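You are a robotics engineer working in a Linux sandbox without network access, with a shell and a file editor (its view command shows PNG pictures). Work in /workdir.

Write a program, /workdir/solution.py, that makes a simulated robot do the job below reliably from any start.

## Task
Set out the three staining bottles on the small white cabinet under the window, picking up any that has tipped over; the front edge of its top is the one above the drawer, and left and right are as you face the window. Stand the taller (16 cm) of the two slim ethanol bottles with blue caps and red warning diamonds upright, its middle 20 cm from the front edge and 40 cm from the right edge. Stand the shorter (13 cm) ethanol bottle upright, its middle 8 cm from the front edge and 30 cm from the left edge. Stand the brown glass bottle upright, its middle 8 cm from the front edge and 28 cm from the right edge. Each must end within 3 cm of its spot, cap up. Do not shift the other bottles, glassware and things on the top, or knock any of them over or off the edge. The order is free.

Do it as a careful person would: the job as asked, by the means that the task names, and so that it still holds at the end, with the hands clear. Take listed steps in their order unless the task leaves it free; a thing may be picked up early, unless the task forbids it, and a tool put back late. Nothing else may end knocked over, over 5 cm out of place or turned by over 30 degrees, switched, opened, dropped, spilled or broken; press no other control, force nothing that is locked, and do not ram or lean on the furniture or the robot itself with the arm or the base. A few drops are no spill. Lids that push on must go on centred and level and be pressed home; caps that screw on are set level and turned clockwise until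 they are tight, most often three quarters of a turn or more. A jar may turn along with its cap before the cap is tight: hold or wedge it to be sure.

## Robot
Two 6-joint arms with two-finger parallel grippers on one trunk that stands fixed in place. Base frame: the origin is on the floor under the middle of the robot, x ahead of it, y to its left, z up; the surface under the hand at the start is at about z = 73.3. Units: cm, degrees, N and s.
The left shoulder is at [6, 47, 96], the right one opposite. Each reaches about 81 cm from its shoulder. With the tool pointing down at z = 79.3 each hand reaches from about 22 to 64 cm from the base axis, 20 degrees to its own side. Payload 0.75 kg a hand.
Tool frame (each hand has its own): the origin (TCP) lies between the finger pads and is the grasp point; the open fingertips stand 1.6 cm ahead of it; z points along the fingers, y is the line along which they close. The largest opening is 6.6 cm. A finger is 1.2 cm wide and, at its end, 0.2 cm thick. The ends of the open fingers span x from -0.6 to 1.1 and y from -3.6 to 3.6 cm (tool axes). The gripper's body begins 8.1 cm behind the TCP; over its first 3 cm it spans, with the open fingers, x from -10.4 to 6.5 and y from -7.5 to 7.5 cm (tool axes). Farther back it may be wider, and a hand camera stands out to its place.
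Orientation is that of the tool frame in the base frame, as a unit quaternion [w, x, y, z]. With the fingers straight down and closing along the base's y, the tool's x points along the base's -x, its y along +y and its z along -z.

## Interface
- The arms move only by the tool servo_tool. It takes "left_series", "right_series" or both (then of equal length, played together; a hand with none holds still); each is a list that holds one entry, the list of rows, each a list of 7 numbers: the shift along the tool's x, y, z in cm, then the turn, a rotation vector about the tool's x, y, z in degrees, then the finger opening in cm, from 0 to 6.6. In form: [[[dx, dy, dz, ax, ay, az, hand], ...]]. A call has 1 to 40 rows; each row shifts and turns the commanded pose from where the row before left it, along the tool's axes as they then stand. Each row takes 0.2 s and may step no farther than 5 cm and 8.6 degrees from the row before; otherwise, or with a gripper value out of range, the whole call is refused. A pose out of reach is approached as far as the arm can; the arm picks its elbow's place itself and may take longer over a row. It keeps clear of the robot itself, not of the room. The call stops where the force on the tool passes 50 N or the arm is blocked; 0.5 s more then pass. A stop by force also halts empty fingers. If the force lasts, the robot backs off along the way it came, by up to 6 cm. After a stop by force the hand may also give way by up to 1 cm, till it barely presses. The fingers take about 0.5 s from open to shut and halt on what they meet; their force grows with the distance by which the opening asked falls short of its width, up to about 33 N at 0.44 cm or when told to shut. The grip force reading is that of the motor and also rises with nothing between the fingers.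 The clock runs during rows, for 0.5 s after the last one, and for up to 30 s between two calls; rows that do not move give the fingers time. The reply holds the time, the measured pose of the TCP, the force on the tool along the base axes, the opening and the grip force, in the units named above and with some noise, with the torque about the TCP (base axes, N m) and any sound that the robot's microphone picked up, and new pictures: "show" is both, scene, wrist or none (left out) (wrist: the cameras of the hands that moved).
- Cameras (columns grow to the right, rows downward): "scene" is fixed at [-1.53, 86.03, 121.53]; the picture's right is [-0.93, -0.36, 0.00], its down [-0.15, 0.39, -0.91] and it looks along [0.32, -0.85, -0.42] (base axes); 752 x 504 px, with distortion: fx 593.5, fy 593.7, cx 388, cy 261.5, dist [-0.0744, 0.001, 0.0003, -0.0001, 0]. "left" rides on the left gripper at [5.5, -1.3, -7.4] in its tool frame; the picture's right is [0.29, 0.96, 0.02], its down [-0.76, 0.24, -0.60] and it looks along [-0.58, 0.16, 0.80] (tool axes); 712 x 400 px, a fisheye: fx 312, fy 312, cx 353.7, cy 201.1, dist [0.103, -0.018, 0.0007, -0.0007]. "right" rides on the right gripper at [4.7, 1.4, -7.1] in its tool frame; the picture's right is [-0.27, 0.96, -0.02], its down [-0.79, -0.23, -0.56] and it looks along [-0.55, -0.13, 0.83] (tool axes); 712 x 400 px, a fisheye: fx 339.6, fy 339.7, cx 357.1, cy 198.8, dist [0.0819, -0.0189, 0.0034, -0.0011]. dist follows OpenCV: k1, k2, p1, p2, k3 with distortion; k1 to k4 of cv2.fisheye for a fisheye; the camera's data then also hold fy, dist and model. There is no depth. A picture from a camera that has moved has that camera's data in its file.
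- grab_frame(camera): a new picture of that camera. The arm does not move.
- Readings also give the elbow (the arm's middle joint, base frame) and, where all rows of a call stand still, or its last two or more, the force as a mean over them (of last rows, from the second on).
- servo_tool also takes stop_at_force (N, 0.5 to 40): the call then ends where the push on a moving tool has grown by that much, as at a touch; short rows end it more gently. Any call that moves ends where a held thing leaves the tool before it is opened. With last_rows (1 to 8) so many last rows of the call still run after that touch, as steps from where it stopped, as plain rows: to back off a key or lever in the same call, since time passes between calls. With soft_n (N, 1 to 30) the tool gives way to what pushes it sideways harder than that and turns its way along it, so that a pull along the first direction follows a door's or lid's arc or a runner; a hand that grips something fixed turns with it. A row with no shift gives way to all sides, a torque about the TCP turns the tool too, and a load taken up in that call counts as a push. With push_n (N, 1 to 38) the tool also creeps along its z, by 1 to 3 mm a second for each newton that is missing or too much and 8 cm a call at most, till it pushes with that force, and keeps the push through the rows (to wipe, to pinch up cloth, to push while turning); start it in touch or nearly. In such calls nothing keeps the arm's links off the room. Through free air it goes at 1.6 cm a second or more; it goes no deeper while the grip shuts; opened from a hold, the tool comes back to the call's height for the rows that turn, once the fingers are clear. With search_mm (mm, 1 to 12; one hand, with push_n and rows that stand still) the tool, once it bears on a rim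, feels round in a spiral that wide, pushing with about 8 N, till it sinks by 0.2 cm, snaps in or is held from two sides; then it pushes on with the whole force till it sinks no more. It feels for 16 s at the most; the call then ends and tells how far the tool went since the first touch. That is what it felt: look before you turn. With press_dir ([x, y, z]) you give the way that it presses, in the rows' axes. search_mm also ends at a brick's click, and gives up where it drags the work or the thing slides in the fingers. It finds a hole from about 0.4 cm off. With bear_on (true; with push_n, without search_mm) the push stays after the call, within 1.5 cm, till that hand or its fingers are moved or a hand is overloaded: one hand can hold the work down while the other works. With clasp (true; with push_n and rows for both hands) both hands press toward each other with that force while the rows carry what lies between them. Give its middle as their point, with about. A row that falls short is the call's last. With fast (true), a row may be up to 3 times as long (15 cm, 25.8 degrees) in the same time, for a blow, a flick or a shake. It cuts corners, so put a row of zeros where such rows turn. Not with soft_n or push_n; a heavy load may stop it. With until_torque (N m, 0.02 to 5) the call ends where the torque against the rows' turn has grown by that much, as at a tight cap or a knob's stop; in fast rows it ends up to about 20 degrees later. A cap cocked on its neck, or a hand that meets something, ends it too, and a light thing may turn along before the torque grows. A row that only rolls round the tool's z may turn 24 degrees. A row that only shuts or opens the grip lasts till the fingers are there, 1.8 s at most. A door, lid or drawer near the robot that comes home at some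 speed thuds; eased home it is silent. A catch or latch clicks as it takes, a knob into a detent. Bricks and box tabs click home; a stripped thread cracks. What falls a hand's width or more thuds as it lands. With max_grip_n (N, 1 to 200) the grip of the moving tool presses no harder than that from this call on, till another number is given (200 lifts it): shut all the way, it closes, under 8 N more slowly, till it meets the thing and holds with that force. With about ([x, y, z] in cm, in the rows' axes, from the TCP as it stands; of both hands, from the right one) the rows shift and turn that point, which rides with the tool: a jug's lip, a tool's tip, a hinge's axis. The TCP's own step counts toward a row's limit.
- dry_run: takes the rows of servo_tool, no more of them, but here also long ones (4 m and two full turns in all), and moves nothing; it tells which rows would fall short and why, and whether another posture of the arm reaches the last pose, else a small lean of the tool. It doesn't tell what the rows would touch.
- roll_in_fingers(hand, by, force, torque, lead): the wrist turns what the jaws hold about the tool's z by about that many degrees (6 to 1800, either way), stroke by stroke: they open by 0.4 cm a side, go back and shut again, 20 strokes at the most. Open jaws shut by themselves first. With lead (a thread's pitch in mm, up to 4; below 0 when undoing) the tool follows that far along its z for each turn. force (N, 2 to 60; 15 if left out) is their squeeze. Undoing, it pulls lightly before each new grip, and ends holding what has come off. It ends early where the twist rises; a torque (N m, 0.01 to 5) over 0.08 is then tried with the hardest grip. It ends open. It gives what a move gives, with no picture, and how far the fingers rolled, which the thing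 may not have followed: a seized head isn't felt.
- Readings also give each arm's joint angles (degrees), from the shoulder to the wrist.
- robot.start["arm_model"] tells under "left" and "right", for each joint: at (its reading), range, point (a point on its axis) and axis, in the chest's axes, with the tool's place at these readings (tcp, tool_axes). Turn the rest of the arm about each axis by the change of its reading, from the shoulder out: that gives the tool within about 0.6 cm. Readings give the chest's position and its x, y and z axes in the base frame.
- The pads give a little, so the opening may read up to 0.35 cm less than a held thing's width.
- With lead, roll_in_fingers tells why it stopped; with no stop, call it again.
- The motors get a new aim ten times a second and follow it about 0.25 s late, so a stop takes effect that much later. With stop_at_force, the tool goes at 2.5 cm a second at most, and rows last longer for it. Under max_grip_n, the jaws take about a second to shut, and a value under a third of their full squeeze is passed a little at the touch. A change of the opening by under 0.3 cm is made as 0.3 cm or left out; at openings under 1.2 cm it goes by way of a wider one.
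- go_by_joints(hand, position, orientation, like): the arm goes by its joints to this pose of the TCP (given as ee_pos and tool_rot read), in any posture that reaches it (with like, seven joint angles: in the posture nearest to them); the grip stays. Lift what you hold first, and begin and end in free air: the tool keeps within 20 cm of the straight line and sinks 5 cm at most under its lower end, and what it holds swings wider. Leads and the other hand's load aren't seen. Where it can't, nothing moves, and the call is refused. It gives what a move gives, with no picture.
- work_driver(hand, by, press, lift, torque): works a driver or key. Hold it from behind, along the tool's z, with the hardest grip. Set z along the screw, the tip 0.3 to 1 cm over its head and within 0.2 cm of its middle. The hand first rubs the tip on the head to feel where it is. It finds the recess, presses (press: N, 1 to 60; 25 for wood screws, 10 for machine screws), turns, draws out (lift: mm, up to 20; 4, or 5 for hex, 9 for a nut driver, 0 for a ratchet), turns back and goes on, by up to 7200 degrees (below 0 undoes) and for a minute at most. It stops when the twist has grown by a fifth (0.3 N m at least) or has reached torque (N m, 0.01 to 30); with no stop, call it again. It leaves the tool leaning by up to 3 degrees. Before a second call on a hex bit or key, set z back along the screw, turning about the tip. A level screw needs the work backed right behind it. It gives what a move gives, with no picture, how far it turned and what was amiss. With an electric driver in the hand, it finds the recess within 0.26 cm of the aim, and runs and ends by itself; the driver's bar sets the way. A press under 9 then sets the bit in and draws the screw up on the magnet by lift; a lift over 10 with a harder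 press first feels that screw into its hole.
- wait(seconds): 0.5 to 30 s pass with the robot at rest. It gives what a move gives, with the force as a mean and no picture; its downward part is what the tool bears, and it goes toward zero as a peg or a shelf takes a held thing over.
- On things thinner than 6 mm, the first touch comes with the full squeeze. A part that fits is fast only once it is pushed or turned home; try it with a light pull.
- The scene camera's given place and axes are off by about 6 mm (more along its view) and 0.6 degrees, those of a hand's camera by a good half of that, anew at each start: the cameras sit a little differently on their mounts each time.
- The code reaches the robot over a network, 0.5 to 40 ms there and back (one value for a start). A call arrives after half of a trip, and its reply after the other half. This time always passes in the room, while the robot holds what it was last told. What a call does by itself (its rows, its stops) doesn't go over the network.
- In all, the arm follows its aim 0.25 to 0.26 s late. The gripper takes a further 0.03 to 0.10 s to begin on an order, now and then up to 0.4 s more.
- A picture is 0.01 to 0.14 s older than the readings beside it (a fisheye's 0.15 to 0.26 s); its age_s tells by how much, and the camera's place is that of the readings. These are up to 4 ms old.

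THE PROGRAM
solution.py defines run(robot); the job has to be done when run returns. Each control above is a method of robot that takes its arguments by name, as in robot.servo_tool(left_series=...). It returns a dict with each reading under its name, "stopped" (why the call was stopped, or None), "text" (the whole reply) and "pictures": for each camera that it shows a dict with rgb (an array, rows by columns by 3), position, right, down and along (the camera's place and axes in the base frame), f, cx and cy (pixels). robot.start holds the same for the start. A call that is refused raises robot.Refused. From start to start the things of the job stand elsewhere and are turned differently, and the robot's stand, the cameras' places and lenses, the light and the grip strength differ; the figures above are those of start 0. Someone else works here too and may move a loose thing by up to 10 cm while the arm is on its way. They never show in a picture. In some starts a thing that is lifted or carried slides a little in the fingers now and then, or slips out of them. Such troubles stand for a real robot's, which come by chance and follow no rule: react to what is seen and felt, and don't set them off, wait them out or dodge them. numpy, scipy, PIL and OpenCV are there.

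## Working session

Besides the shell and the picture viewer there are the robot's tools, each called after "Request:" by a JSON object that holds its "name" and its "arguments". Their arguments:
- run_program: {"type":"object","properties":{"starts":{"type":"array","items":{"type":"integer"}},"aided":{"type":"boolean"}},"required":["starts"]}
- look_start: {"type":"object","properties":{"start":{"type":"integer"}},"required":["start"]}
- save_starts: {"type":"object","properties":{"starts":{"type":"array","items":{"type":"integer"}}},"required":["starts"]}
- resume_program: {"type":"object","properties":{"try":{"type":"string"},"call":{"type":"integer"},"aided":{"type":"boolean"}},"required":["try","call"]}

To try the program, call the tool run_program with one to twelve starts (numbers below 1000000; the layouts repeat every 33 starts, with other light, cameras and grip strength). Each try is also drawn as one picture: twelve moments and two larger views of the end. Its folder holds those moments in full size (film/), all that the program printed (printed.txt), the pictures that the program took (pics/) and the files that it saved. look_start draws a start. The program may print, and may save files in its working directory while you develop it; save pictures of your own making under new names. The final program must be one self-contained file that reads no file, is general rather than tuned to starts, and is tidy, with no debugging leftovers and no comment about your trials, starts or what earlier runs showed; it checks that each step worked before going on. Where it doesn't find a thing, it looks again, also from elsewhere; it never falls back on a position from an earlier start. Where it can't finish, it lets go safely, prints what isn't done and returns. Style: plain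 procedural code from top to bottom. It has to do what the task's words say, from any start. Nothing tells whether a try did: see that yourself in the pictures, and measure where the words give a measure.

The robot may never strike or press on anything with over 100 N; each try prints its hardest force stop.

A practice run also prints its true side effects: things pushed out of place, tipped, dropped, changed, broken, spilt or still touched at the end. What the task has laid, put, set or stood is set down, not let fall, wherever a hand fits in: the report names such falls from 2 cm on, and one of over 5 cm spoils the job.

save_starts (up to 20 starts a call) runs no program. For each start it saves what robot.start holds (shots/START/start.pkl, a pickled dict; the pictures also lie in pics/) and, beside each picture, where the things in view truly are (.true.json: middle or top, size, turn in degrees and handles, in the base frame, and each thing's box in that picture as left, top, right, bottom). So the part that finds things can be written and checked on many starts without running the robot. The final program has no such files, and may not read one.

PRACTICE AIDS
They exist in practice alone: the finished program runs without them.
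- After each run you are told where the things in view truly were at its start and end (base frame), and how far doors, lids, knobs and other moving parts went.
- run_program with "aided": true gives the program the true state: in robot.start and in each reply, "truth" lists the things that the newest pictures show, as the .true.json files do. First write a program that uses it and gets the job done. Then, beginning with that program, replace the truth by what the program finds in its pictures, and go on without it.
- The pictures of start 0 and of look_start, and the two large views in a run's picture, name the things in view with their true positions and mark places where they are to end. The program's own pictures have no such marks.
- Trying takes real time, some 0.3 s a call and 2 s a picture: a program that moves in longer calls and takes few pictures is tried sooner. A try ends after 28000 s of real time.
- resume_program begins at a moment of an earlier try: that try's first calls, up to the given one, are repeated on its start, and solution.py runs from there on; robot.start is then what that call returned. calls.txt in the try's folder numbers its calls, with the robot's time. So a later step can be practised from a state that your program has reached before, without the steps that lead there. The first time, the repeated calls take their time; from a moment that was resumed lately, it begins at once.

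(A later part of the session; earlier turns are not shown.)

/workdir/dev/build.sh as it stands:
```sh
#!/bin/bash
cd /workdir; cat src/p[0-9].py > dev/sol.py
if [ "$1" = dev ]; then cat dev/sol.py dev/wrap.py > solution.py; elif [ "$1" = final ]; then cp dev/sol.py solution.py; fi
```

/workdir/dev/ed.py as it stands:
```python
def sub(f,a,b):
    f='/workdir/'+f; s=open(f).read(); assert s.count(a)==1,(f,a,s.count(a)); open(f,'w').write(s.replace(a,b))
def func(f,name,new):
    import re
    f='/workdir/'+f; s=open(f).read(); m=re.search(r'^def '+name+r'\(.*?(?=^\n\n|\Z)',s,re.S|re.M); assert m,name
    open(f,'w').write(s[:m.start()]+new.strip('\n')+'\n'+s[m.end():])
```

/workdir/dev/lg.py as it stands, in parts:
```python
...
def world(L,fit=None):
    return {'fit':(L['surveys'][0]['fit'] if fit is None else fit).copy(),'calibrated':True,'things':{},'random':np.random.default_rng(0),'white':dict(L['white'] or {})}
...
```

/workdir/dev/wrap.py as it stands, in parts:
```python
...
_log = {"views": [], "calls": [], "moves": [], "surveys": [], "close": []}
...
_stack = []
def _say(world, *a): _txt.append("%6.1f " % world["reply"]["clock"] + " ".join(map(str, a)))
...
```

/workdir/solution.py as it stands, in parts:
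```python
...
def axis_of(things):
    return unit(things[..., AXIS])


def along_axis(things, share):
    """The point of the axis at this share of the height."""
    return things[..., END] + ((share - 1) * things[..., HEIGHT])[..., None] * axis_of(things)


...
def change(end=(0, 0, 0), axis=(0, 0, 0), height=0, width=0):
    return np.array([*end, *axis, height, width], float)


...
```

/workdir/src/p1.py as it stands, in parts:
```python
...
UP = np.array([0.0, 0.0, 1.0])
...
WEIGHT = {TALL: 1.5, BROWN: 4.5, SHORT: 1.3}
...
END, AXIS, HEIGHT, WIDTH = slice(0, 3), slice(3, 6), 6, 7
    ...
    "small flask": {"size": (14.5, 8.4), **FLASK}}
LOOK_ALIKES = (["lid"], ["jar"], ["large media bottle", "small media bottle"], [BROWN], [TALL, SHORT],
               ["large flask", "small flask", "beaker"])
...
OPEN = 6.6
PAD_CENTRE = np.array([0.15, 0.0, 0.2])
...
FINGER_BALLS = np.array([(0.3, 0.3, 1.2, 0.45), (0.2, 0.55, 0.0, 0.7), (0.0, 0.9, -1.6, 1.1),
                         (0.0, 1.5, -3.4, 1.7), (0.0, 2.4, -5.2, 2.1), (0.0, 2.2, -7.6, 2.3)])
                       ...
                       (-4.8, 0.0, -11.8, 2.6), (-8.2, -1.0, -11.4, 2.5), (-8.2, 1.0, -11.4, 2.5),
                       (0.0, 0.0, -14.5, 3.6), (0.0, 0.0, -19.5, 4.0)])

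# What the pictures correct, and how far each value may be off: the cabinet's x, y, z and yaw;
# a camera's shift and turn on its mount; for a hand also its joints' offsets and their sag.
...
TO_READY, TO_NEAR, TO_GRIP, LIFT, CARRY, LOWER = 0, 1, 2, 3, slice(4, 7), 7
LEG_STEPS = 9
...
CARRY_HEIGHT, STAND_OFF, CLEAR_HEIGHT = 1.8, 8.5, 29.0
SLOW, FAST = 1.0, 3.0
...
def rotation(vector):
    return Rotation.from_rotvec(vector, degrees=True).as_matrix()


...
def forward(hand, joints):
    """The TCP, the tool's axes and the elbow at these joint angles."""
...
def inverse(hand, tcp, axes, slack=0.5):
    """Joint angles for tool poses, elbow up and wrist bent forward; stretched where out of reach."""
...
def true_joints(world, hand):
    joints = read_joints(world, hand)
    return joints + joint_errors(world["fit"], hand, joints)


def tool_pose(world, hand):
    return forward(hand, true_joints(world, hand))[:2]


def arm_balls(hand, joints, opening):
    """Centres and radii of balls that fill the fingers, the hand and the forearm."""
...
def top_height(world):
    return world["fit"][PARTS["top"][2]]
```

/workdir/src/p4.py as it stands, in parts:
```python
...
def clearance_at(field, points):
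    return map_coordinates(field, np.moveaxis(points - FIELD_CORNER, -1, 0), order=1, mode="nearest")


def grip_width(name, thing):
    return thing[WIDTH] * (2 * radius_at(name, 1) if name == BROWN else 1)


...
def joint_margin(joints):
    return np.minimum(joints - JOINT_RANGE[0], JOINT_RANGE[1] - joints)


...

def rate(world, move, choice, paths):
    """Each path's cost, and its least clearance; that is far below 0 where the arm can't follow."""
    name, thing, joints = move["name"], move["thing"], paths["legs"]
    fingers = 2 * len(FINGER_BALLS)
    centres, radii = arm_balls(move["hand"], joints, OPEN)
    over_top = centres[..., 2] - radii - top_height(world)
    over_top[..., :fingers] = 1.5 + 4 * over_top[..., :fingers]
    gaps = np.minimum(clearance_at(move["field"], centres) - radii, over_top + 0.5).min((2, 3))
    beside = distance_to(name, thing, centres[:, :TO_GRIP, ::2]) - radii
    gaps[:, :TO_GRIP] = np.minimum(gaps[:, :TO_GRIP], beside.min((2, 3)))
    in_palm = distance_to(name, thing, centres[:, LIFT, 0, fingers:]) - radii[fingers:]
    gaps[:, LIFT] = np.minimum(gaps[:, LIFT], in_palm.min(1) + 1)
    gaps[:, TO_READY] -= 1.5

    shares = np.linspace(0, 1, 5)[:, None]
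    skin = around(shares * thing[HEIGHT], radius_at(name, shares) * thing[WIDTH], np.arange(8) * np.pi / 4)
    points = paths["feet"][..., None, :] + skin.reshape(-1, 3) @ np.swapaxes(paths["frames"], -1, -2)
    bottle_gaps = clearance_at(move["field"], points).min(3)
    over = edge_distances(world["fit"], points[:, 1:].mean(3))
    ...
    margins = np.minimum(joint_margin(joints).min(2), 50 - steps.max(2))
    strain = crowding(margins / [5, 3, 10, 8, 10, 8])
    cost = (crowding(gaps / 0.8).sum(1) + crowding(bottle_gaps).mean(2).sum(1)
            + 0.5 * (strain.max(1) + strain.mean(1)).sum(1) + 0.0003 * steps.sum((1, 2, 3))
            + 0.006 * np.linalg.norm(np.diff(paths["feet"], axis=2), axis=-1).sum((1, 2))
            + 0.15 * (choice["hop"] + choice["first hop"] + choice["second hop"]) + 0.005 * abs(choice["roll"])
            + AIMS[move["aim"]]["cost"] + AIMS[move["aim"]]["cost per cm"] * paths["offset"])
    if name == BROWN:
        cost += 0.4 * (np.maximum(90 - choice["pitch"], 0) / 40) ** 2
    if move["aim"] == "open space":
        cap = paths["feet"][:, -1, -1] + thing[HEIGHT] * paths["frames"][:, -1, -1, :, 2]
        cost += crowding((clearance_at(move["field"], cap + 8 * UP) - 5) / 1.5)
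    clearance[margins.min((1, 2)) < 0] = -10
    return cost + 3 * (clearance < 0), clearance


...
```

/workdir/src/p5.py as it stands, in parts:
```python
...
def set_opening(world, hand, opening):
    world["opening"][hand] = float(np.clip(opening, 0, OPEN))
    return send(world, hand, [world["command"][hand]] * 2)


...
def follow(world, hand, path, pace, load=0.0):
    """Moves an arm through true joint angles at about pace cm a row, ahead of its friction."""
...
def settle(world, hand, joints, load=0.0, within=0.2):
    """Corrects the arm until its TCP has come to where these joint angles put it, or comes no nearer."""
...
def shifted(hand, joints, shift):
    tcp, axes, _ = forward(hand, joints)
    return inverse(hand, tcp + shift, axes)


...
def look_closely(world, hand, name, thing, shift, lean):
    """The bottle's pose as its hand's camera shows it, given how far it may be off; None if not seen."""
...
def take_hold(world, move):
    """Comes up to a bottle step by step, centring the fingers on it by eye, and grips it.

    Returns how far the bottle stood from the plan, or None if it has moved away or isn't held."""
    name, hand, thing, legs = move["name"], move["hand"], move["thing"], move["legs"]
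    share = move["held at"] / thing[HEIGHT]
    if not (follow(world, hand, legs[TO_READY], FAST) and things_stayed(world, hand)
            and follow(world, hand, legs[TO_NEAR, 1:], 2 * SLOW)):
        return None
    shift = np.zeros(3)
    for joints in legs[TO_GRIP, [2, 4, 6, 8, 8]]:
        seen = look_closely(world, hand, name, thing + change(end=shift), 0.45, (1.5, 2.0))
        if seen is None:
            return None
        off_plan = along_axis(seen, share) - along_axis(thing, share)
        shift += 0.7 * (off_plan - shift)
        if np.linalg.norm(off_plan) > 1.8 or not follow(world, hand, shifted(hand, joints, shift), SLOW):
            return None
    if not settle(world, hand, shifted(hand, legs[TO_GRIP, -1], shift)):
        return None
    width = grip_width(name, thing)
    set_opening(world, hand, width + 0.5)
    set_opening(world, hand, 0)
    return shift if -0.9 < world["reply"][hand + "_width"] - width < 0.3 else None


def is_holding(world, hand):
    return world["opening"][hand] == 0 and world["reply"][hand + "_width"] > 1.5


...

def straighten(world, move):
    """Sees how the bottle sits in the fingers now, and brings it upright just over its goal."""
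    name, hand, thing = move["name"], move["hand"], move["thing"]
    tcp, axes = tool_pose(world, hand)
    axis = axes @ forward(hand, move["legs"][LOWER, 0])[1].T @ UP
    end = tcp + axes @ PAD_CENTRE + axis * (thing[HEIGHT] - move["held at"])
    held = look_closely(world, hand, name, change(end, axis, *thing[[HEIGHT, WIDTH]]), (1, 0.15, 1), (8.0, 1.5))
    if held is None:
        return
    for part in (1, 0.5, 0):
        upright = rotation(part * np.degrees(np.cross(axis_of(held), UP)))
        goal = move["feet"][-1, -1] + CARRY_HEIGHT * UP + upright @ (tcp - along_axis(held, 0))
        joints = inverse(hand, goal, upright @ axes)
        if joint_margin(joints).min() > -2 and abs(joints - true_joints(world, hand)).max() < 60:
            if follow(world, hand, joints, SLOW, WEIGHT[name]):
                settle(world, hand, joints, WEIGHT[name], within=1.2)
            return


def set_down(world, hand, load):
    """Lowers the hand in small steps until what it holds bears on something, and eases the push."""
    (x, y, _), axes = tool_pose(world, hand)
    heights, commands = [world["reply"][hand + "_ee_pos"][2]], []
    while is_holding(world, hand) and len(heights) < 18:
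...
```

View /workdir/view/a.jpg

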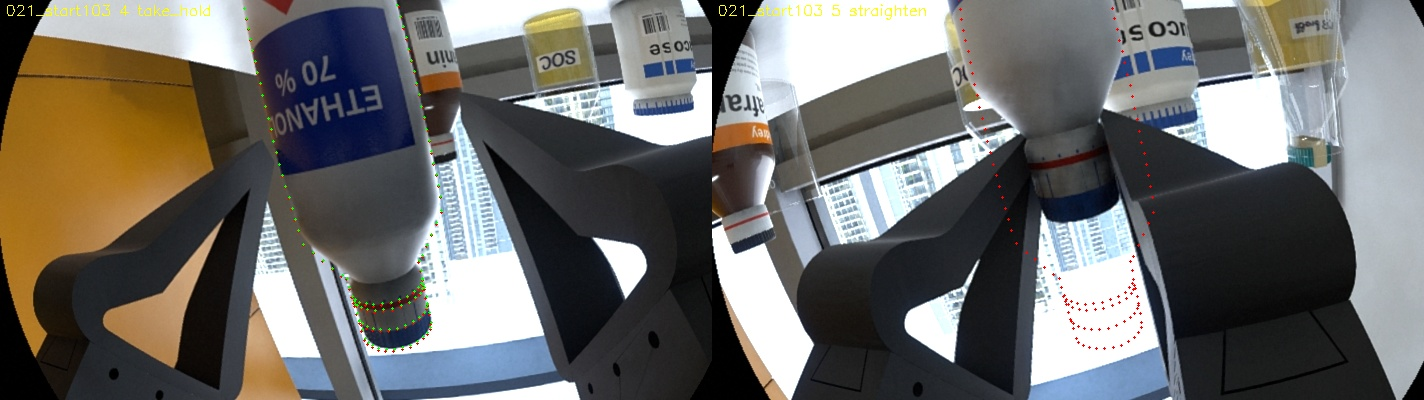

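```bash
cd /workdir/dev; export OMP_NUM_THREADS=1; python - <<'EOF'
from ed import *
sub('src/p5.py','''    width = grip_width(name, thing)
    set_opening(world, hand, width + 0.5)
    set_opening(world, hand, 0)
    return shift if -0.9 < world["reply"][hand + "_width"] - width < 0.3 else None
''','''    set_opening(world, hand, grip_width(name, thing) + 0.5)
    set_opening(world, hand, 0)
    return shift if grips_as_planned(world, move) else None


def grips_as_planned(world, move):
    return -0.9 < world["reply"][move["hand"] + "_width"] - grip_width(move["name"], move["thing"]) < 0.3
''')
func('src/p5.py','carry','''
def note_slide(world, move):
    """How far the bottle has newly slid down to its neck, as the fingers' opening tells."""
    before = move["held at"]
    if not grips_as_planned(world, move):
        move["held at"] = NECK_SHARE * move["thing"][HEIGHT]
    return move["held at"] - before


def carry(world, move, shift):
    """Lifts the bottle a little and brings it over its goal; if the arm is stopped, back over its start."""
    hand, legs, load = move["hand"], move["legs"], WEIGHT[move["name"]]
    path = np.vstack([legs[LIFT, -1], *legs[CARRY, 1:]])
    path = shifted(hand, path, np.linspace(shift, 0, len(path)))
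    if follow(world, hand, shifted(hand, legs[LIFT, 1:], shift), SLOW / 2, load):
        settle(world, hand, path[0], load, within=0.45)
    reached, went_on = 0, True
    while is_holding(world, hand):
        slide = note_slide(world, move)
        if slide > 0:
            path = shifted(hand, path, slide * UP)
            went_on = settle(world, hand, path[reached], load, within=0.45)
        elif not went_on:
            follow(world, hand, path[reached::-1], SLOW, load)
            return False
        elif reached == len(path) - 1:
            return True
        else:
            ahead = path[reached + 1:reached + LEG_STEPS]
            sag = forward(hand, path[reached])[0][2] - tool_pose(world, hand)[0][2]
            if sag > 1.1:
                # Far out the shoulder may be too weak to lift: the bottle glides inward till it comes free.
                ahead = shifted(hand, ahead[:3], (0.5 - sag) * UP)
            went_on = follow(world, hand, ahead, 1.3 * SLOW, load)
            nearest = np.linalg.norm(path - true_joints(world, hand), axis=1).argmin()
            reached = reached + len(ahead) if went_on else nearest
    return False
''')
func('src/p5.py','straighten','''
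def straighten(world, move):
    """Sees how the bottle sits in the fingers now, and brings it upright over its goal as room allows."""
    name, hand, thing = move["name"], move["hand"], move["thing"]
    tcp, axes = tool_pose(world, hand)
    axis = axes @ forward(hand, move["legs"][LOWER, 0])[1].T @ UP
    end = tcp + axes @ PAD_CENTRE + axis * (thing[HEIGHT] - move["held at"])
    expected = change(end, axis, thing[HEIGHT], thing[WIDTH])
    held = look_closely(world, hand, name, expected, (1, 0.15, 1), (8.0, 1.5))
    if held is None:
        held = look_closely(world, hand, name, expected, (2, 0.2, 2), (18.0, 3.0))
    if held is None:
        return
    for part in (1, 0.7, 0.4, 0):
        upright = rotation(part * np.degrees(np.cross(axis_of(held), UP)))
        goal = move["feet"][-1, -1] + CARRY_HEIGHT * UP + upright @ (tcp - along_axis(held, 0))
        joints = inverse(hand, goal, upright @ axes)
        if (joint_margin(joints).min() > -2 and abs(joints - true_joints(world, hand)).max() < 60
                and room_for(world, move, *arm_balls(hand, joints, OPEN)) > 0):
            if follow(world, hand, joints, SLOW, WEIGHT[name]):
                settle(world, hand, joints, WEIGHT[name], within=1.2)
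            return
''')
sub('src/p4.py','''def rate(world, move, choice, paths):''','''def room_for(world, move, centres, radii):
    """The least gap between an arm's balls and the other things or the top, which fingers may come near."""
    over_top = centres[..., 2] - radii - top_height(world)
    over_top[..., IN_FINGERS] = 1.5 + 4 * over_top[..., IN_FINGERS]
    return np.minimum(clearance_at(move["field"], centres) - radii, over_top + 0.5).min(-1)


def rate(world, move, choice, paths):''')
sub('src/p4.py','''    fingers = 2 * len(FINGER_BALLS)
''','')
sub('src/p4.py','''    over_top = centres[..., 2] - radii - top_height(world)
    over_top[..., :fingers] = 1.5 + 4 * over_top[..., :fingers]
    gaps = np.minimum(clearance_at(move["field"], centres) - radii, over_top + 0.5).min((2, 3))
''','''    gaps = room_for(world, move, centres, radii).min(2)
''')
sub('src/p4.py','centres[:, LIFT, 0, fingers:]) - radii[fingers:]','centres[:, LIFT, 0, BEHIND_FINGERS]) - radii[BEHIND_FINGERS]')
sub('src/p1.py','''(0.0, 0.0, -14.5, 3.6), (0.0, 0.0, -19.5, 4.0)])
''','''(0.0, 0.0, -14.5, 3.6), (0.0, 0.0, -19.5, 4.0)])
IN_FINGERS, BEHIND_FINGERS = slice(0, 2 * len(FINGER_BALLS)), slice(2 * len(FINGER_BALLS), None)
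''')
sub('src/p1.py','''LOOK_ALIKES = (''','''NECK_SHARE = 0.92
LOOK_ALIKES = (''')
sub('src/p4.py','''/ 40) ** 2
''','''/ 40) ** 2
    else:
        cost -= 0.08 * choice["lower"]
''')
EOF
./build.sh dev; python -c "import ast;ast.parse(open('../solution.py').read())"; cat t_plan.py
```

```text
from lg import *
def world0(): return {"fit":np.zeros(len(S.SPREAD)),"calibrated":False,"things":{}}
from common import *
NM={'reagent bottle':S.BROWN,'powder jar cap':'lid','powder jar':'jar','glass beaker':'beaker'}
def name_of(t):
    H=t['size'][2]; return {**NM,'ethanol bottle':S.TALL if H>14.5 else S.SHORT,'conical flask':'large flask' if H>17 else 'small flask','media bottle':('large' if H>20 else 'small')+' media bottle'}.get(t['name'])
def things_of(T):
    out={}
    for t in T:
        if 'centre' not in t or len(t.get('size',[]))<3 or not name_of(t): continue
        a=S.turn('z',(t['yaw']+180)%180-90)[:,0] if t['tilt']>45 else S.UP
        out[name_of(t)]=S.change(t['centre']+a*t['size'][2]/2,a,t['size'][2],t['size'][1]*(.95 if 'rea' in t['name'] else 1))
    return out
def world_of(s):
    T=truth(s); top=[t for t in T if 'top' in t][0]; w=world0(); w['fit'][:4]=[*top['top'],top['yaw']+90]; w['things']=things_of(T); w['random']=np.random.default_rng(0)
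    w['reply']={h+'_joint angles':np.insert(S.lookout_joints(h,S.PARK)*[-S.SIDE[h],1,1,-S.SIDE[h],1,-S.SIDE[h]],2,0) for h in S.HANDS}
    return w
def brief(p):
    c=p['choice']; J=p['legs']
    return '%s %s>%s c%.1f cl%.1f p%d sw%d hop%.1f q3 %d q5 %d'%(p['name'][:5],p['hand'][0],p['aim'][:4],p['cost'],p['clearance'],c['pitch'],c['swing'],max(c['hop'],c['first hop'],c['second hop']),J[...,2].min(),J[...,4].min())
def solve(w,s):
    o=[]; t=time.time(); ly=S.is_lying(w['things'][S.TALL])
    for k in range(6):
        todo=[n for n in S.SPOTS if S.is_lying(w['things'][n]) or np.linalg.norm((w['things'][n][:3]-S.spot_of(w,n))[:2])>2]
        if not todo: break
        p=S.choose_move(w,todo)
        if p is None: o.append('NONE'); break
        o.append(brief(p) if p['cost']>1.3 else '%s %s %.1f'%(p['name'][:5],p['hand'][0],p['cost'])); th=p['thing']; a=p['frames'][-1,-1,:,2]; w['things'][p['name']]=S.change(p['feet'][-1,-1]+a*th[6],a,*th[6:])
    print(s,'L' if ly else 'S','%.0fs'%(time.time()-t),' | '.join(o),flush=True)
if __name__=='__main__':
  for s in eval(sys.argv[1]):
    if s not in (8,4,50,41): solve(world_of(s),s)
```

Request:
{"name": "run_program", "arguments": {"starts": [103]}}

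```text
start 103: the program ran to its end; ended at 345 s after 226 calls; force stops 0; side effects: none; picture: runs/022_start103/film.png
truly, at the start (base frame, cm): ethanol bottle middle [40.2, -22.3, 83.4], turned -87.0 degrees; window cabinet top top [57.7, 0.2, 73.8], turned -93.0 degrees; ethanol bottle middle [44.2, 19.7, 80.1], turned 126.0 degrees; reagent bottle middle [60.1, -20.9, 81.1], turned -169.0 degrees; powder jar cap middle [37.2, -23.1, 74.7], turned -56.0 degrees; conical flask middle [46.6, 30.9, 81.0], turned -93.0 degrees; conical flask middle [62.1, 19.0, 82.9], turned -103.0 degrees
truly, at the end (base frame, cm): ethanol bottle middle [52.9, 0.7, 81.6], turned -31.0 degrees; window cabinet top top [57.7, 0.2, 73.8], turned -93.0 degrees; ethanol bottle middle [41.6, 10.8, 80.1], turned 100.0 degrees; reagent bottle middle [40.1, -10.4, 81.1], turned -173.0 degrees; conical flask middle [46.6, 30.9, 81.0], turned -93.0 degrees; powder jar cap middle [37.2, -23.1, 74.7], turned -56.0 degrees; conical flask middle [62.1, 19.0, 82.9], turned -103.0 degrees
truly, parts that move: window cabinet drawer slides from 0 (shut) to 380 (open) mm: 0 at the start, 0 to 0 on the way, 0 at the end
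moves ['tr', 'br', 'sl'] 534s
```

```bash
cd /workdir/dev; export OMP_NUM_THREADS=1; grep -vE "CLOSE take|take_hold" ../runs/022_start103/trace.txt | sed -n 6,26p | cut -c1-150; python sumr.py 022
cat > fault.py <<'EOF'

_send = send
_faults = {}
def send(w, hand, commands):
    if _stack[-2:] == ["carry", "follow"] and w["opening"][hand] == 0:
        name = _log["now"]; n = _faults[name] = _faults.get(name, 0) + 1
        if n == 2 + int(abs(w["robot"].start["left_ee_pos"][0]) * 100) % 3:
            k = len(commands) // 2
            _send(w, hand, commands[:k]); w["opening"][hand] = OPEN
            away = shifted(hand, commands[k], -4.0 * forward(hand, commands[k])[1][:, 2] * [1, 1, 0] + 2 * UP)
            _send(w, hand, list(commands[k:k + 3]) + [away] * 2); w["opening"][hand] = 0.0; _send(w, hand, [away] * 3)
            _say(w, "FAULT", name, n, w["reply"][hand + "_width"]); return False
    return _send(w, hand, commands)
_move_bottle = move_bottle
def move_bottle(w, m): _log["now"] = m["name"]; return _move_bottle(w, m)
EOF
cat sol.py wrap.py fault.py > ../solution.py; python -c "import ast;ast.parse(open('../solution.py').read())"
```

```text
  30.9 plan tall ethanol bottle right spot cost 1.7 clear 1.2 pitch 65 held 8.6 off 0.0
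  57.0 -> things_stayed True
  75.9 opening 4.7 w 4.69 F 0.0 z 10.61 
  77.5 opening 0.0 w 4.05 F 24.8 z 10.58 
  80.6 move_bottle/carry r z 14.55 err [-0.1  -0.06 -0.37] lead [ 0.2 -1.7  0.3  0.1  0.2 -0.2] w 4.05 
  84.8 move_bottle/carry r z 10.71 err [ 0.03 -0.    0.07] lead [-0.2  0.4 -0.3 -0.4 -0.4  0.1] w 4.05 
  86.1 move_bottle/carry r z 10.48 err [-0.02 -0.09 -0.17] lead [-0.1  0.4 -0.6  0.1 -0.2 -0.3] w 4.05 
  87.8 move_bottle/carry r z 10.42 err [ 0.13 -0.04 -0.22] lead [-0.1 -0.  -0.2 -0.2 -0.4 -0.1] w 4.05 
  87.8 -> carry True
  88.8 CLOSE straighten tall ethanol bottle ('end', [0.19, 0.04, 0.34], 'axis', [-0.0, 0.2, -0.0])
  91.1 move_bottle/straighten r z 10.20 err [ 0.14  0.02 -0.1 ] lead [ 0.3 -2.   0.7 -0.4  0.2  0.3] w 4.05 
  93.0 move_bottle/set_down r z 9.62 err [-0.11 -0.   -0.18] lead [ 0.2  0.3 -0.4 -0.3  0.1  0.3] w 4.05 
  94.1 move_bottle/set_down r z 9.05 err [ 0.15 -0.16 -0.18] lead [ 0.   0.3 -0.3 -0.4 -0.1  0.5] w 4.05 
  95.2 move_bottle/set_down r z 8.63 err [ 0.11  0.   -0.02] lead [ 0.3  0.3 -0.1 -0.9  0.3  0.9] w 4.05 
  96.3 move_bottle/set_down r z 8.62 err [0.11 0.04 0.39] lead [ 0.3  0.6  0.6 -0.9  0.   1.2] w 4.05 
  97.7 move_bottle/set_down r z 8.64 err [0.11 0.17 0.42] lead [ 0.3  0.7  0.6  0.7 -0.5 -0. ] w 4.05 
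  99.6 opening 4.8 w 4.74 F 0.1 z 8.56 
 100.7 opening 6.6 w 6.6 F 0.1 z 8.56 
 103.0 move_bottle/withdraw r z 14.51 err [ 0.01  0.   -0.05] lead [ 0.1 -2.1  0.5  0.3 -0.2 -0.2] w 6.6 
 107.7 move_bottle/withdraw r z 32.31 err [ 0.08  0.04 -0.36] lead [-0.1 -0.6  0.2  0.2  0.5 -0.2] w 6.6 
 137.1 SURVEY top [57.77  0.08 73.33 -3.49] missing set()
022_start103 settles 1 views 60 
```

```bash
cd /workdir/dev; sed -i 's/away = shifted(hand, commands\[k\], -4.0 \* forward(hand, commands\[k\])/away = shifted(hand, commands[k:k + 3][-1], -4.0 * forward(hand, commands[k])/' fault.py; cat sol.py wrap.py fault.py > ../solution.py; python -c "import ast;ast.parse(open('../solution.py').read())"
```

```text
(no output)
```

Request:
{"name": "run_program", "arguments": {"starts": [99,100,101,102,104,106], "aided": true}}

```text
start 99: the program ran to its end; ended at 584 s after 392 calls; force stops 0; side effects: none; picture: runs/023_start99/film.png
truly, at the start (base frame, cm): ethanol bottle middle [51.1, -18.1, 75.5], turned -84.0 degrees; window cabinet top top [53.0, 6.0, 73.3], turned -84.0 degrees; ethanol bottle middle [37.7, 22.8, 79.9], turned -72.0 degrees; reagent bottle middle [60.2, -10.3, 81.1], turned 64.0 degrees; powder jar cap middle [36.1, -19.7, 74.2], turned -39.0 degrees; conical flask middle [50.4, 18.2, 82.5], turned -56.0 degrees; conical flask middle [37.1, 34.5, 80.6], turned -84.0 degrees; powder jar middle [65.8, 18.3, 81.5], turned -99.0 degrees; media bottle middle [69.9, 4.0, 82.3], turned -115.0 degrees
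truly, at the end (base frame, cm): ethanol bottle middle [47.6, 5.6, 81.4], turned -102.0 degrees; window cabinet top top [53.0, 6.0, 73.3], turned -84.0 degrees; ethanol bottle middle [35.5, 15.5, 79.9], turned -82.0 degrees; reagent bottle middle [36.7, -8.1, 81.1], turned 44.0 degrees; conical flask middle [37.1, 34.5, 80.6], turned -84.0 degrees; powder jar cap middle [36.1, -19.7, 74.2], turned -39.0 degrees; conical flask middle [50.4, 18.2, 82.5], turned -56.0 degrees; media bottle middle [62.9, 37.1, 84.7], turned -64.0 degrees
truly, parts that move: window cabinet drawer slides from 0 (shut) to 380 (open) mm: 0 at the start, 0 to 0 on the way, 0 at the end
moves ['tr', 'tr', 'br', 'br', 'sl'] 1015s

start 100: the program ran to its end; ended at 843 s after 563 calls; force stops 0; side effects: none; picture: runs/023_start100/film.png
truly, at the start (base frame, cm): ethanol bottle middle [47.3, -20.1, 74.9], turned -90.0 degrees; window cabinet top top [53.7, 3.1, 72.8], turned -90.0 degrees; ethanol bottle middle [36.8, 23.0, 79.0], turned 101.0 degrees; reagent bottle middle [57.0, -14.8, 80.8], turned 124.0 degrees; powder jar cap middle [30.7, -20.9, 73.6], turned -90.0 degrees; conical flask middle [49.6, 14.4, 81.9], turned -146.0 degrees; conical flask middle [40.7, 33.1, 80.0], turned -90.0 degrees; glass beaker middle [58.8, -25.3, 79.1], turned -137.0 degrees; powder jar middle [67.7, 14.1, 80.1], turned -105.0 degrees
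truly, at the end (base frame, cm): ethanol bottle middle [48.6, 3.0, 80.4], turned 52.0 degrees; ethanol bottle middle [36.2, 12.4, 79.0], turned 96.0 degrees; reagent bottle middle [36.8, -8.8, 80.8], turned 118.0 degrees; conical flask middle [40.7, 33.1, 80.0], turned -90.0 degrees; powder jar cap middle [30.7, -20.9, 73.6], turned -90.0 degrees; conical flask middle [49.6, 14.4, 81.9], turned -146.0 degrees; glass beaker middle [58.8, -25.3, 79.1], turned -137.0 degrees; media bottle middle [66.7, 33.1, 84.1], turned -70.0 degrees
truly, parts that move: window cabinet drawer slides from 0 (shut) to 380 (open) mm: 0 at the start, 0 to 0 on the way, 0 at the end
moves ['br', 'br', 'sl', 'sl', 'trnearer', 'tr', 'tropen space', 'tr'] 1390s

start 101: the program ran to its end; ended at 671 s after 450 calls; force stops 0; side effects: none; picture: runs/023_start101/film.png
truly, at the start (base frame, cm): ethanol bottle middle [54.9, -21.6, 74.6], turned 89.0 degrees; window cabinet top top [56.2, 7.7, 72.2], turned -84.0 degrees; ethanol bottle middle [41.3, 25.1, 79.2], turned -96.0 degrees; reagent bottle middle [61.6, -4.4, 79.8], turned -170.0 degrees; conical flask middle [55.2, 24.3, 81.4], turned -37.0 degrees; conical flask middle [40.3, 36.3, 79.5], turned -84.0 degrees; media bottle middle [66.1, 38.9, 83.5], turned -64.0 degrees; powder jar cap middle [38.7, -17.1, 73.1], turned -27.0 degrees; powder jar middle [69.0, 20.1, 80.4], turned -99.0 degrees; media bottle middle [72.2, 5.5, 81.2], turned -70.0 degrees; glass beaker middle [70.1, -21.0, 78.6], turned -84.0 degrees
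truly, at the end (base frame, cm): ethanol bottle middle [51.4, 8.0, 80.8], turned -11.0 degrees; window cabinet top top [56.2, 7.7, 72.2], turned -84.0 degrees; ethanol bottle middle [37.5, 16.3, 79.2], turned -104.0 degrees; reagent bottle middle [40.3, -6.0, 79.8], turned -146.0 degrees; conical flask middle [40.3, 36.3, 79.5], turned -84.0 degrees; powder jar cap middle [38.7, -17.1, 73.1], turned -27.0 degrees; conical flask middle [55.2, 24.3, 81.4], turned -37.0 degrees
truly, parts that move: window cabinet drawer slides from 0 (shut) to 380 (open) mm: 0 at the start, 0 to 0 on the way, 0 at the end
moves ['br', 'br', 'sl', 'sl', 'tropen space', 'tr'] 1177s

start 102: the program ran to its end; ended at 702 s after 471 calls; force stops 0; side effects: none; picture: runs/023_start102/film.png
truly, at the start (base frame, cm): ethanol bottle middle [51.0, -31.3, 75.4], turned -95.0 degrees; window cabinet top top [57.7, -7.6, 73.1], turned -95.0 degrees; ethanol bottle middle [43.6, 14.1, 80.0], turned -90.0 degrees; reagent bottle middle [60.8, -24.6, 80.3], turned 124.0 degrees; conical flask middle [47.3, 23.4, 80.4], turned -95.0 degrees; conical flask middle [59.5, 8.2, 82.3], turned -131.0 degrees; powder jar cap middle [35.4, -29.8, 74.0], turned -95.0 degrees; powder jar middle [72.6, 2.2, 80.5], turned -110.0 degrees; media bottle middle [73.2, 21.2, 84.4], turned -75.0 degrees
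truly, at the end (base frame, cm): ethanol bottle middle [52.7, -7.2, 81.6], turned -168.0 degrees; window cabinet top top [57.7, -7.6, 73.1], turned -95.0 degrees; ethanol bottle middle [41.6, 4.2, 80.0], turned -118.0 degrees; reagent bottle middle [39.8, -18.0, 80.3], turned 109.0 degrees; powder jar cap middle [35.4, -29.8, 74.0], turned -95.0 degrees; conical flask middle [47.3, 23.4, 80.4], turned -95.0 degrees
truly, parts that move: window cabinet drawer slides from 0 (shut) to 380 (open) mm: 0 at the start, 0 to 0 on the way, 0 at the end
moves ['tr', 'tl', 'tl', 'br', 'br', 'sl'] 1174s

start 104: the program ran to its end; ended at 669 s after 466 calls; force stops 0; side effects: none; picture: runs/023_start104/film.png
truly, at the start (base frame, cm): ethanol bottle middle [41.5, -24.1, 83.2], turned -85.0 degrees; window cabinet top top [57.8, -0.2, 73.7], turned -92.0 degrees; ethanol bottle middle [45.5, 18.4, 80.0], turned -11.0 degrees; reagent bottle middle [63.9, -19.3, 81.1], turned -91.0 degrees; powder jar cap middle [38.1, -22.7, 74.6], turned -132.0 degrees; glass beaker middle [64.3, -31.6, 80.1], turned -62.0 degrees; conical flask middle [60.3, 17.1, 82.9], turned -122.0 degrees; conical flask middle [52.4, 31.7, 81.0], turned -33.0 degrees; wrapped label tape roll middle [42.8, -26.7, 54.8], turned 17.0 degrees; wrapped label tape roll middle [33.6, -21.8, 54.8], turned -95.0 degrees; media bottle middle [74.6, -3.6, 82.7], turned -106.0 degrees
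truly, at the end (base frame, cm): ethanol bottle middle [52.2, 0.0, 81.4], turned -57.0 degrees; window cabinet top top [57.8, -0.2, 73.7], turned -92.0 degrees; ethanol bottle middle [40.8, 9.9, 80.0], turned -29.0 degrees; reagent bottle middle [40.1, -11.6, 81.1], turned -108.0 degrees; powder jar cap middle [38.6, -22.3, 74.6], turned -133.0 degrees; conical flask middle [52.4, 31.7, 81.0], turned -33.0 degrees; conical flask middle [60.3, 17.1, 82.9], turned -122.0 degrees; glass beaker middle [64.3, -31.6, 80.1], turned -62.0 degrees
truly, parts that move: window cabinet drawer slides from 0 (shut) to 380 (open) mm: 72.1 at the start, 72.1 to 72.1 on the way, 72.1 at the end
moves ['tr', 'tr', 'br', 'br', 'sl', 'sl'] 1112s

start 106: the program ran to its end; ended at 975 s after 665 calls; force stops 0; side effects: none; picture: runs/023_start106/film.png
truly, at the start (base frame, cm): ethanol bottle middle [39.3, -19.7, 83.9], turned -76.0 degrees; window cabinet top top [55.0, 3.3, 73.5], turned -91.0 degrees; ethanol bottle middle [40.9, 19.1, 80.5], turned -34.0 degrees; reagent bottle middle [58.7, -13.9, 80.8], turned 95.0 degrees; powder jar cap middle [35.8, -19.4, 74.4], turned -115.0 degrees; conical flask middle [56.4, 19.2, 82.6], turned -73.0 degrees; conical flask middle [42.3, 33.4, 80.7], turned -91.0 degrees; glass beaker middle [62.2, -26.7, 79.8], turned -127.0 degrees; powder jar middle [69.1, 14.1, 81.5], turned -106.0 degrees; media bottle middle [72.0, 0.1, 82.4], turned -80.0 degrees; window cabinet drawer middle [45.4, 3.4, 57.8], slid to 0.0 (shut 0.0, open 38.0)
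truly, at the end (base frame, cm): ethanol bottle middle [50.4, 3.7, 82.1], turned -93.0 degrees; window cabinet top top [55.0, 3.3, 73.5], turned -91.0 degrees; ethanol bottle middle [38.0, 13.5, 80.5], turned -48.0 degrees; reagent bottle middle [38.4, -8.4, 80.8], turned 78.0 degrees; conical flask middle [42.3, 33.4, 80.7], turned -91.0 degrees; powder jar cap middle [35.4, -20.5, 74.4], turned -118.0 degrees; conical flask middle [56.4, 19.2, 82.6], turned -73.0 degrees; glass beaker middle [62.2, -26.7, 79.8], turned -127.0 degrees
truly, parts that move: window cabinet drawer slides from 0 (shut) to 380 (open) mm: 0 at the start, 0 to 0 on the way, 0 at the end
moves ['tr', 'tr', 'br', 'br', 'br', 'sl', 'sl', 'br', 'br'] 1621s
```

```bash
cd /workdir/dev; export OMP_NUM_THREADS=1; python sumr.py 023 | sed 's/[0-9.]* -> carry False/cF/g' | cut -c1-700; grep -E "FAULT|plan|brown bottle uv|-> take|-> carry|opening 0" ../runs/023_start106/trace.txt | cut -c1-130
```

```text
023_start100 settles 5 views 136 94 tle/carry [-2.2, 0.3, 2.6] | 306 tle/carry [-2.1, -1.7, 1.1] | 519 tle/carry [-0.8, -1.3, 1.8] | 588 close27 take tall  NONE | cF | cF | cF | 588.0 -> take_hold None
023_start101 settles 5 views 108 101 tle/carry [0.5, -3.5, 2.9] | 311 tle/carry [-2.5, -1.4, 1.3] | 518 tle/carry [-0.4, 0.9, 2.2] | cF | cF | cF
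023_start102 settles 12 views 109 102 tle/carry [-3.5, -0.2, 0.2] | 230 tle/carry [6.0, -3.2, -2.1] STOP  the held thing left the tool; the comma | 422 take_hold [0.3, 0.1, -0.9] | 433 take_hold [0.1, -0.0, -1.0] | 436 take_hold [0.1, 0.1, -0.9] | 440 take_hold [0.1, 0.1, -0.9] | 443 take_hold [-0.0, -0.0, -1.0] | 450 tle/carry [-0.0, 0.2, -0.9] | 458 tle/carry [-3.0, 1.1, 1.9] | 531 take_hold [0.1, 0.0, -0.8] | 535 take_hold [0.1, -0.1, -0.8] | 538 take_hold [0.0, -0.3, -0.8] | 545 take_hold [0.0, -0.2, -0.8] | 560 traighten [0.1, -0.1, -1.0] | 569 /withdraw [-0.1, 0.1, -1.2] | 663 tle/carry [-2.9, -0.0, 2.3] | 108 close5 stra tall  NONE | 110 close6 stra tall  NONE | cF | cF | cF
023_start104 settles 2 views 108 97 tle/carry [-0.7, -3.1, 0.1] | 319 tle/carry [-0.5, 0.1, 2.5] | 518 tle/carry [-0.7, 0.5, 0.5] | s4>5 small media 0.5 | s5>6 small media 0.5 | cF | cF | cF
023_start106 settles 20 views 156 97 tle/carry [-0.5, -3.5, -0.3] | 321 tle/carry [-0.1, 0.2, 0.6] STOP  the held thing left the tool; the comma | 417 tle/carry [-0.1, 0.0, 0.9] STOP  the held thing left the tool; the comma | 511 tle/carry [-3.4, 1.1, 2.1] | 574 take_hold [-0.2, -0.2, -0.9] | 578 take_hold [-0.1, -0.1, -0.9] | 581 take_hold [0.0, 0.1, -0.9] | 585 take_hold [-0.3, -0.0, -1.1] | 588 take_hold [-0.3, 0.2, -1.1] | 592 take_hold [-0.4, 0.0, -0.9] | 595 take_hold [-0.2, 0.1, -0.9] | 602 tle/carry [-0.2, 0.3, -1.1] | 606 tle/carry [-0.4, 0.1, -1.0] | 610 tle/carry [-0.7, 0.5, -0.3] | 623 /withdraw [-0.2, 0.2, -1.3] | 683 take_hold [-0.3, -0.3, -0.8] | 690 take_hold [-0.1, 0.1, -0.8
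023_start99 settles 9 views 91 102 tle/carry [-4.3, -3.9, 0.5] | 344 tle/carry [-1.9, 0.9, 2.5] | 435 tle/carry [-0.3, -0.3, -0.8] | 545 tle/carry [-2.7, -1.4, 1.0] | cF | cF | cF
  32.7     brown bottle uv [29.52 23.23] foot 0.0 [ 0.    0.    1.   14.57  6.82]
  32.7 plan tall ethanol bottle right spot cost 0.9 clear 1.2 pitch 67 held 9.8 off 0.0
  84.0 opening 0.0 w 4.52 F 32.9 z 11.60 
  84.0 -> take_hold [-0.05 -0.14 -0.05]
  97.4 FAULT tall ethanol bottle 4 4.63
 104.4 -> carry False
 150.2     brown bottle uv [29.52 23.23] foot 0.1 [ 0.    0.    1.   14.54  6.81]
 150.2 plan tall ethanol bottle right spot cost 0.9 clear 1.2 pitch 65 held 9.8 off 0.0
 202.9 opening 0.0 w 4.52 F 32.8 z 11.75 
 202.9 -> take_hold [-0.11 -0.16 -0.01]
 213.8 -> carry True
 265.6     brown bottle uv [29.5  23.22] foot 0.1 [ 0.    0.    1.   14.55  6.79]
 265.6 plan brown bottle right spot cost 0.4 clear 4.1 pitch 71 held 13.6 off 0.0
 317.9 opening 0.0 w 3.35 F 33.2 z 13.88 
 317.9 -> take_hold [-0.34  0.01 -0.11]
 320.9 -> carry False
 321.9 opening 0.7 w 0.59 F 0.0 z 16.16 
 360.4     brown bottle uv [29.15 23.42] foot 0.1 [ 0.    0.    1.06 14.52  6.81]
 360.4 plan brown bottle right spot cost 0.4 clear 4.6 pitch 72 held 13.6 off 0.0
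 411.6 opening 0.0 w 3.35 F 32.9 z 13.70 
 411.6 -> take_hold [-0.36  0.01 -0.13]
 417.2 -> carry False
 418.2 opening 0.7 w 0.59 F 0.0 z 16.39 
 456.5     brown bottle uv [26.26 24.4 ] foot 0.1 [ 0.    0.    1.   14.54  6.84]
 456.5 plan brown bottle right spot cost 0.4 clear 4.5 pitch 70 held 13.6 off 0.0
 506.1 opening 0.0 w 3.35 F 32.9 z 13.78 
 506.1 -> take_hold [-0.3  -0.01 -0.04]
 510.8 FAULT brown bottle 4 0.0
 510.8 -> carry False
 512.0 opening 0.7 w 0.59 F 0.1 z 17.74 
 550.2     brown bottle uv [26.14 24.41] foot 0.0 [ 0.    0.    1.   14.55  6.86]
 550.2 plan short ethanol bottle left spot cost 0.2 clear 2.6 pitch 4 held 8.6 off 0.0
 600.4 opening 0.0 w 4.46 F 33.1 z 8.98 
 600.4 -> take_hold [-0.06  0.06  0.11]
 610.2 FAULT short ethanol bottle 4 4.61
 612.7 -> carry False
 656.6     brown bottle uv [26.12 24.41] foot 0.0 [ 0.    0.    1.   14.56  6.85]
 656.6 plan short ethanol bottle left spot cost 0.1 clear 3.8 pitch 48 held 6.6 off 0.0
 709.2 opening 0.0 w 4.52 F 32.2 z 6.57 
 709.2 -> take_hold [-0.06 -0.05 -0.18]
 717.6 -> carry True
 768.1     brown bottle uv [26.13 24.41] foot 0.0 [ 0.    0.    1.   14.57  6.84]
 768.1 plan brown bottle right spot cost 0.4 clear 4.6 pitch 69 held 13.6 off 0.0
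 816.7 opening 0.0 w 3.31 F 33.1 z 13.72 
 816.7 -> take_hold [-0.31  0.   -0.09]
 823.0 -> carry False
 824.2 opening 0.7 w 0.59 F 0.2 z 16.38 
 862.7     brown bottle uv [23.28 25.04] foot 0.1 [ 0.    0.    1.   14.52  6.83]
 862.7 plan brown bottle right spot cost 0.3 clear 4.7 pitch 69 held 13.6 off 0.0
 914.8 opening 0.0 w 3.33 F 33.2 z 13.95 
 914.8 -> take_hold [-0.28 -0.01 -0.06]
 923.4 -> carry True
 974.5     brown bottle uv [ 9.15 28.49] foot 0.1 [ 0.    0.    1.   14.56  6.83]
```

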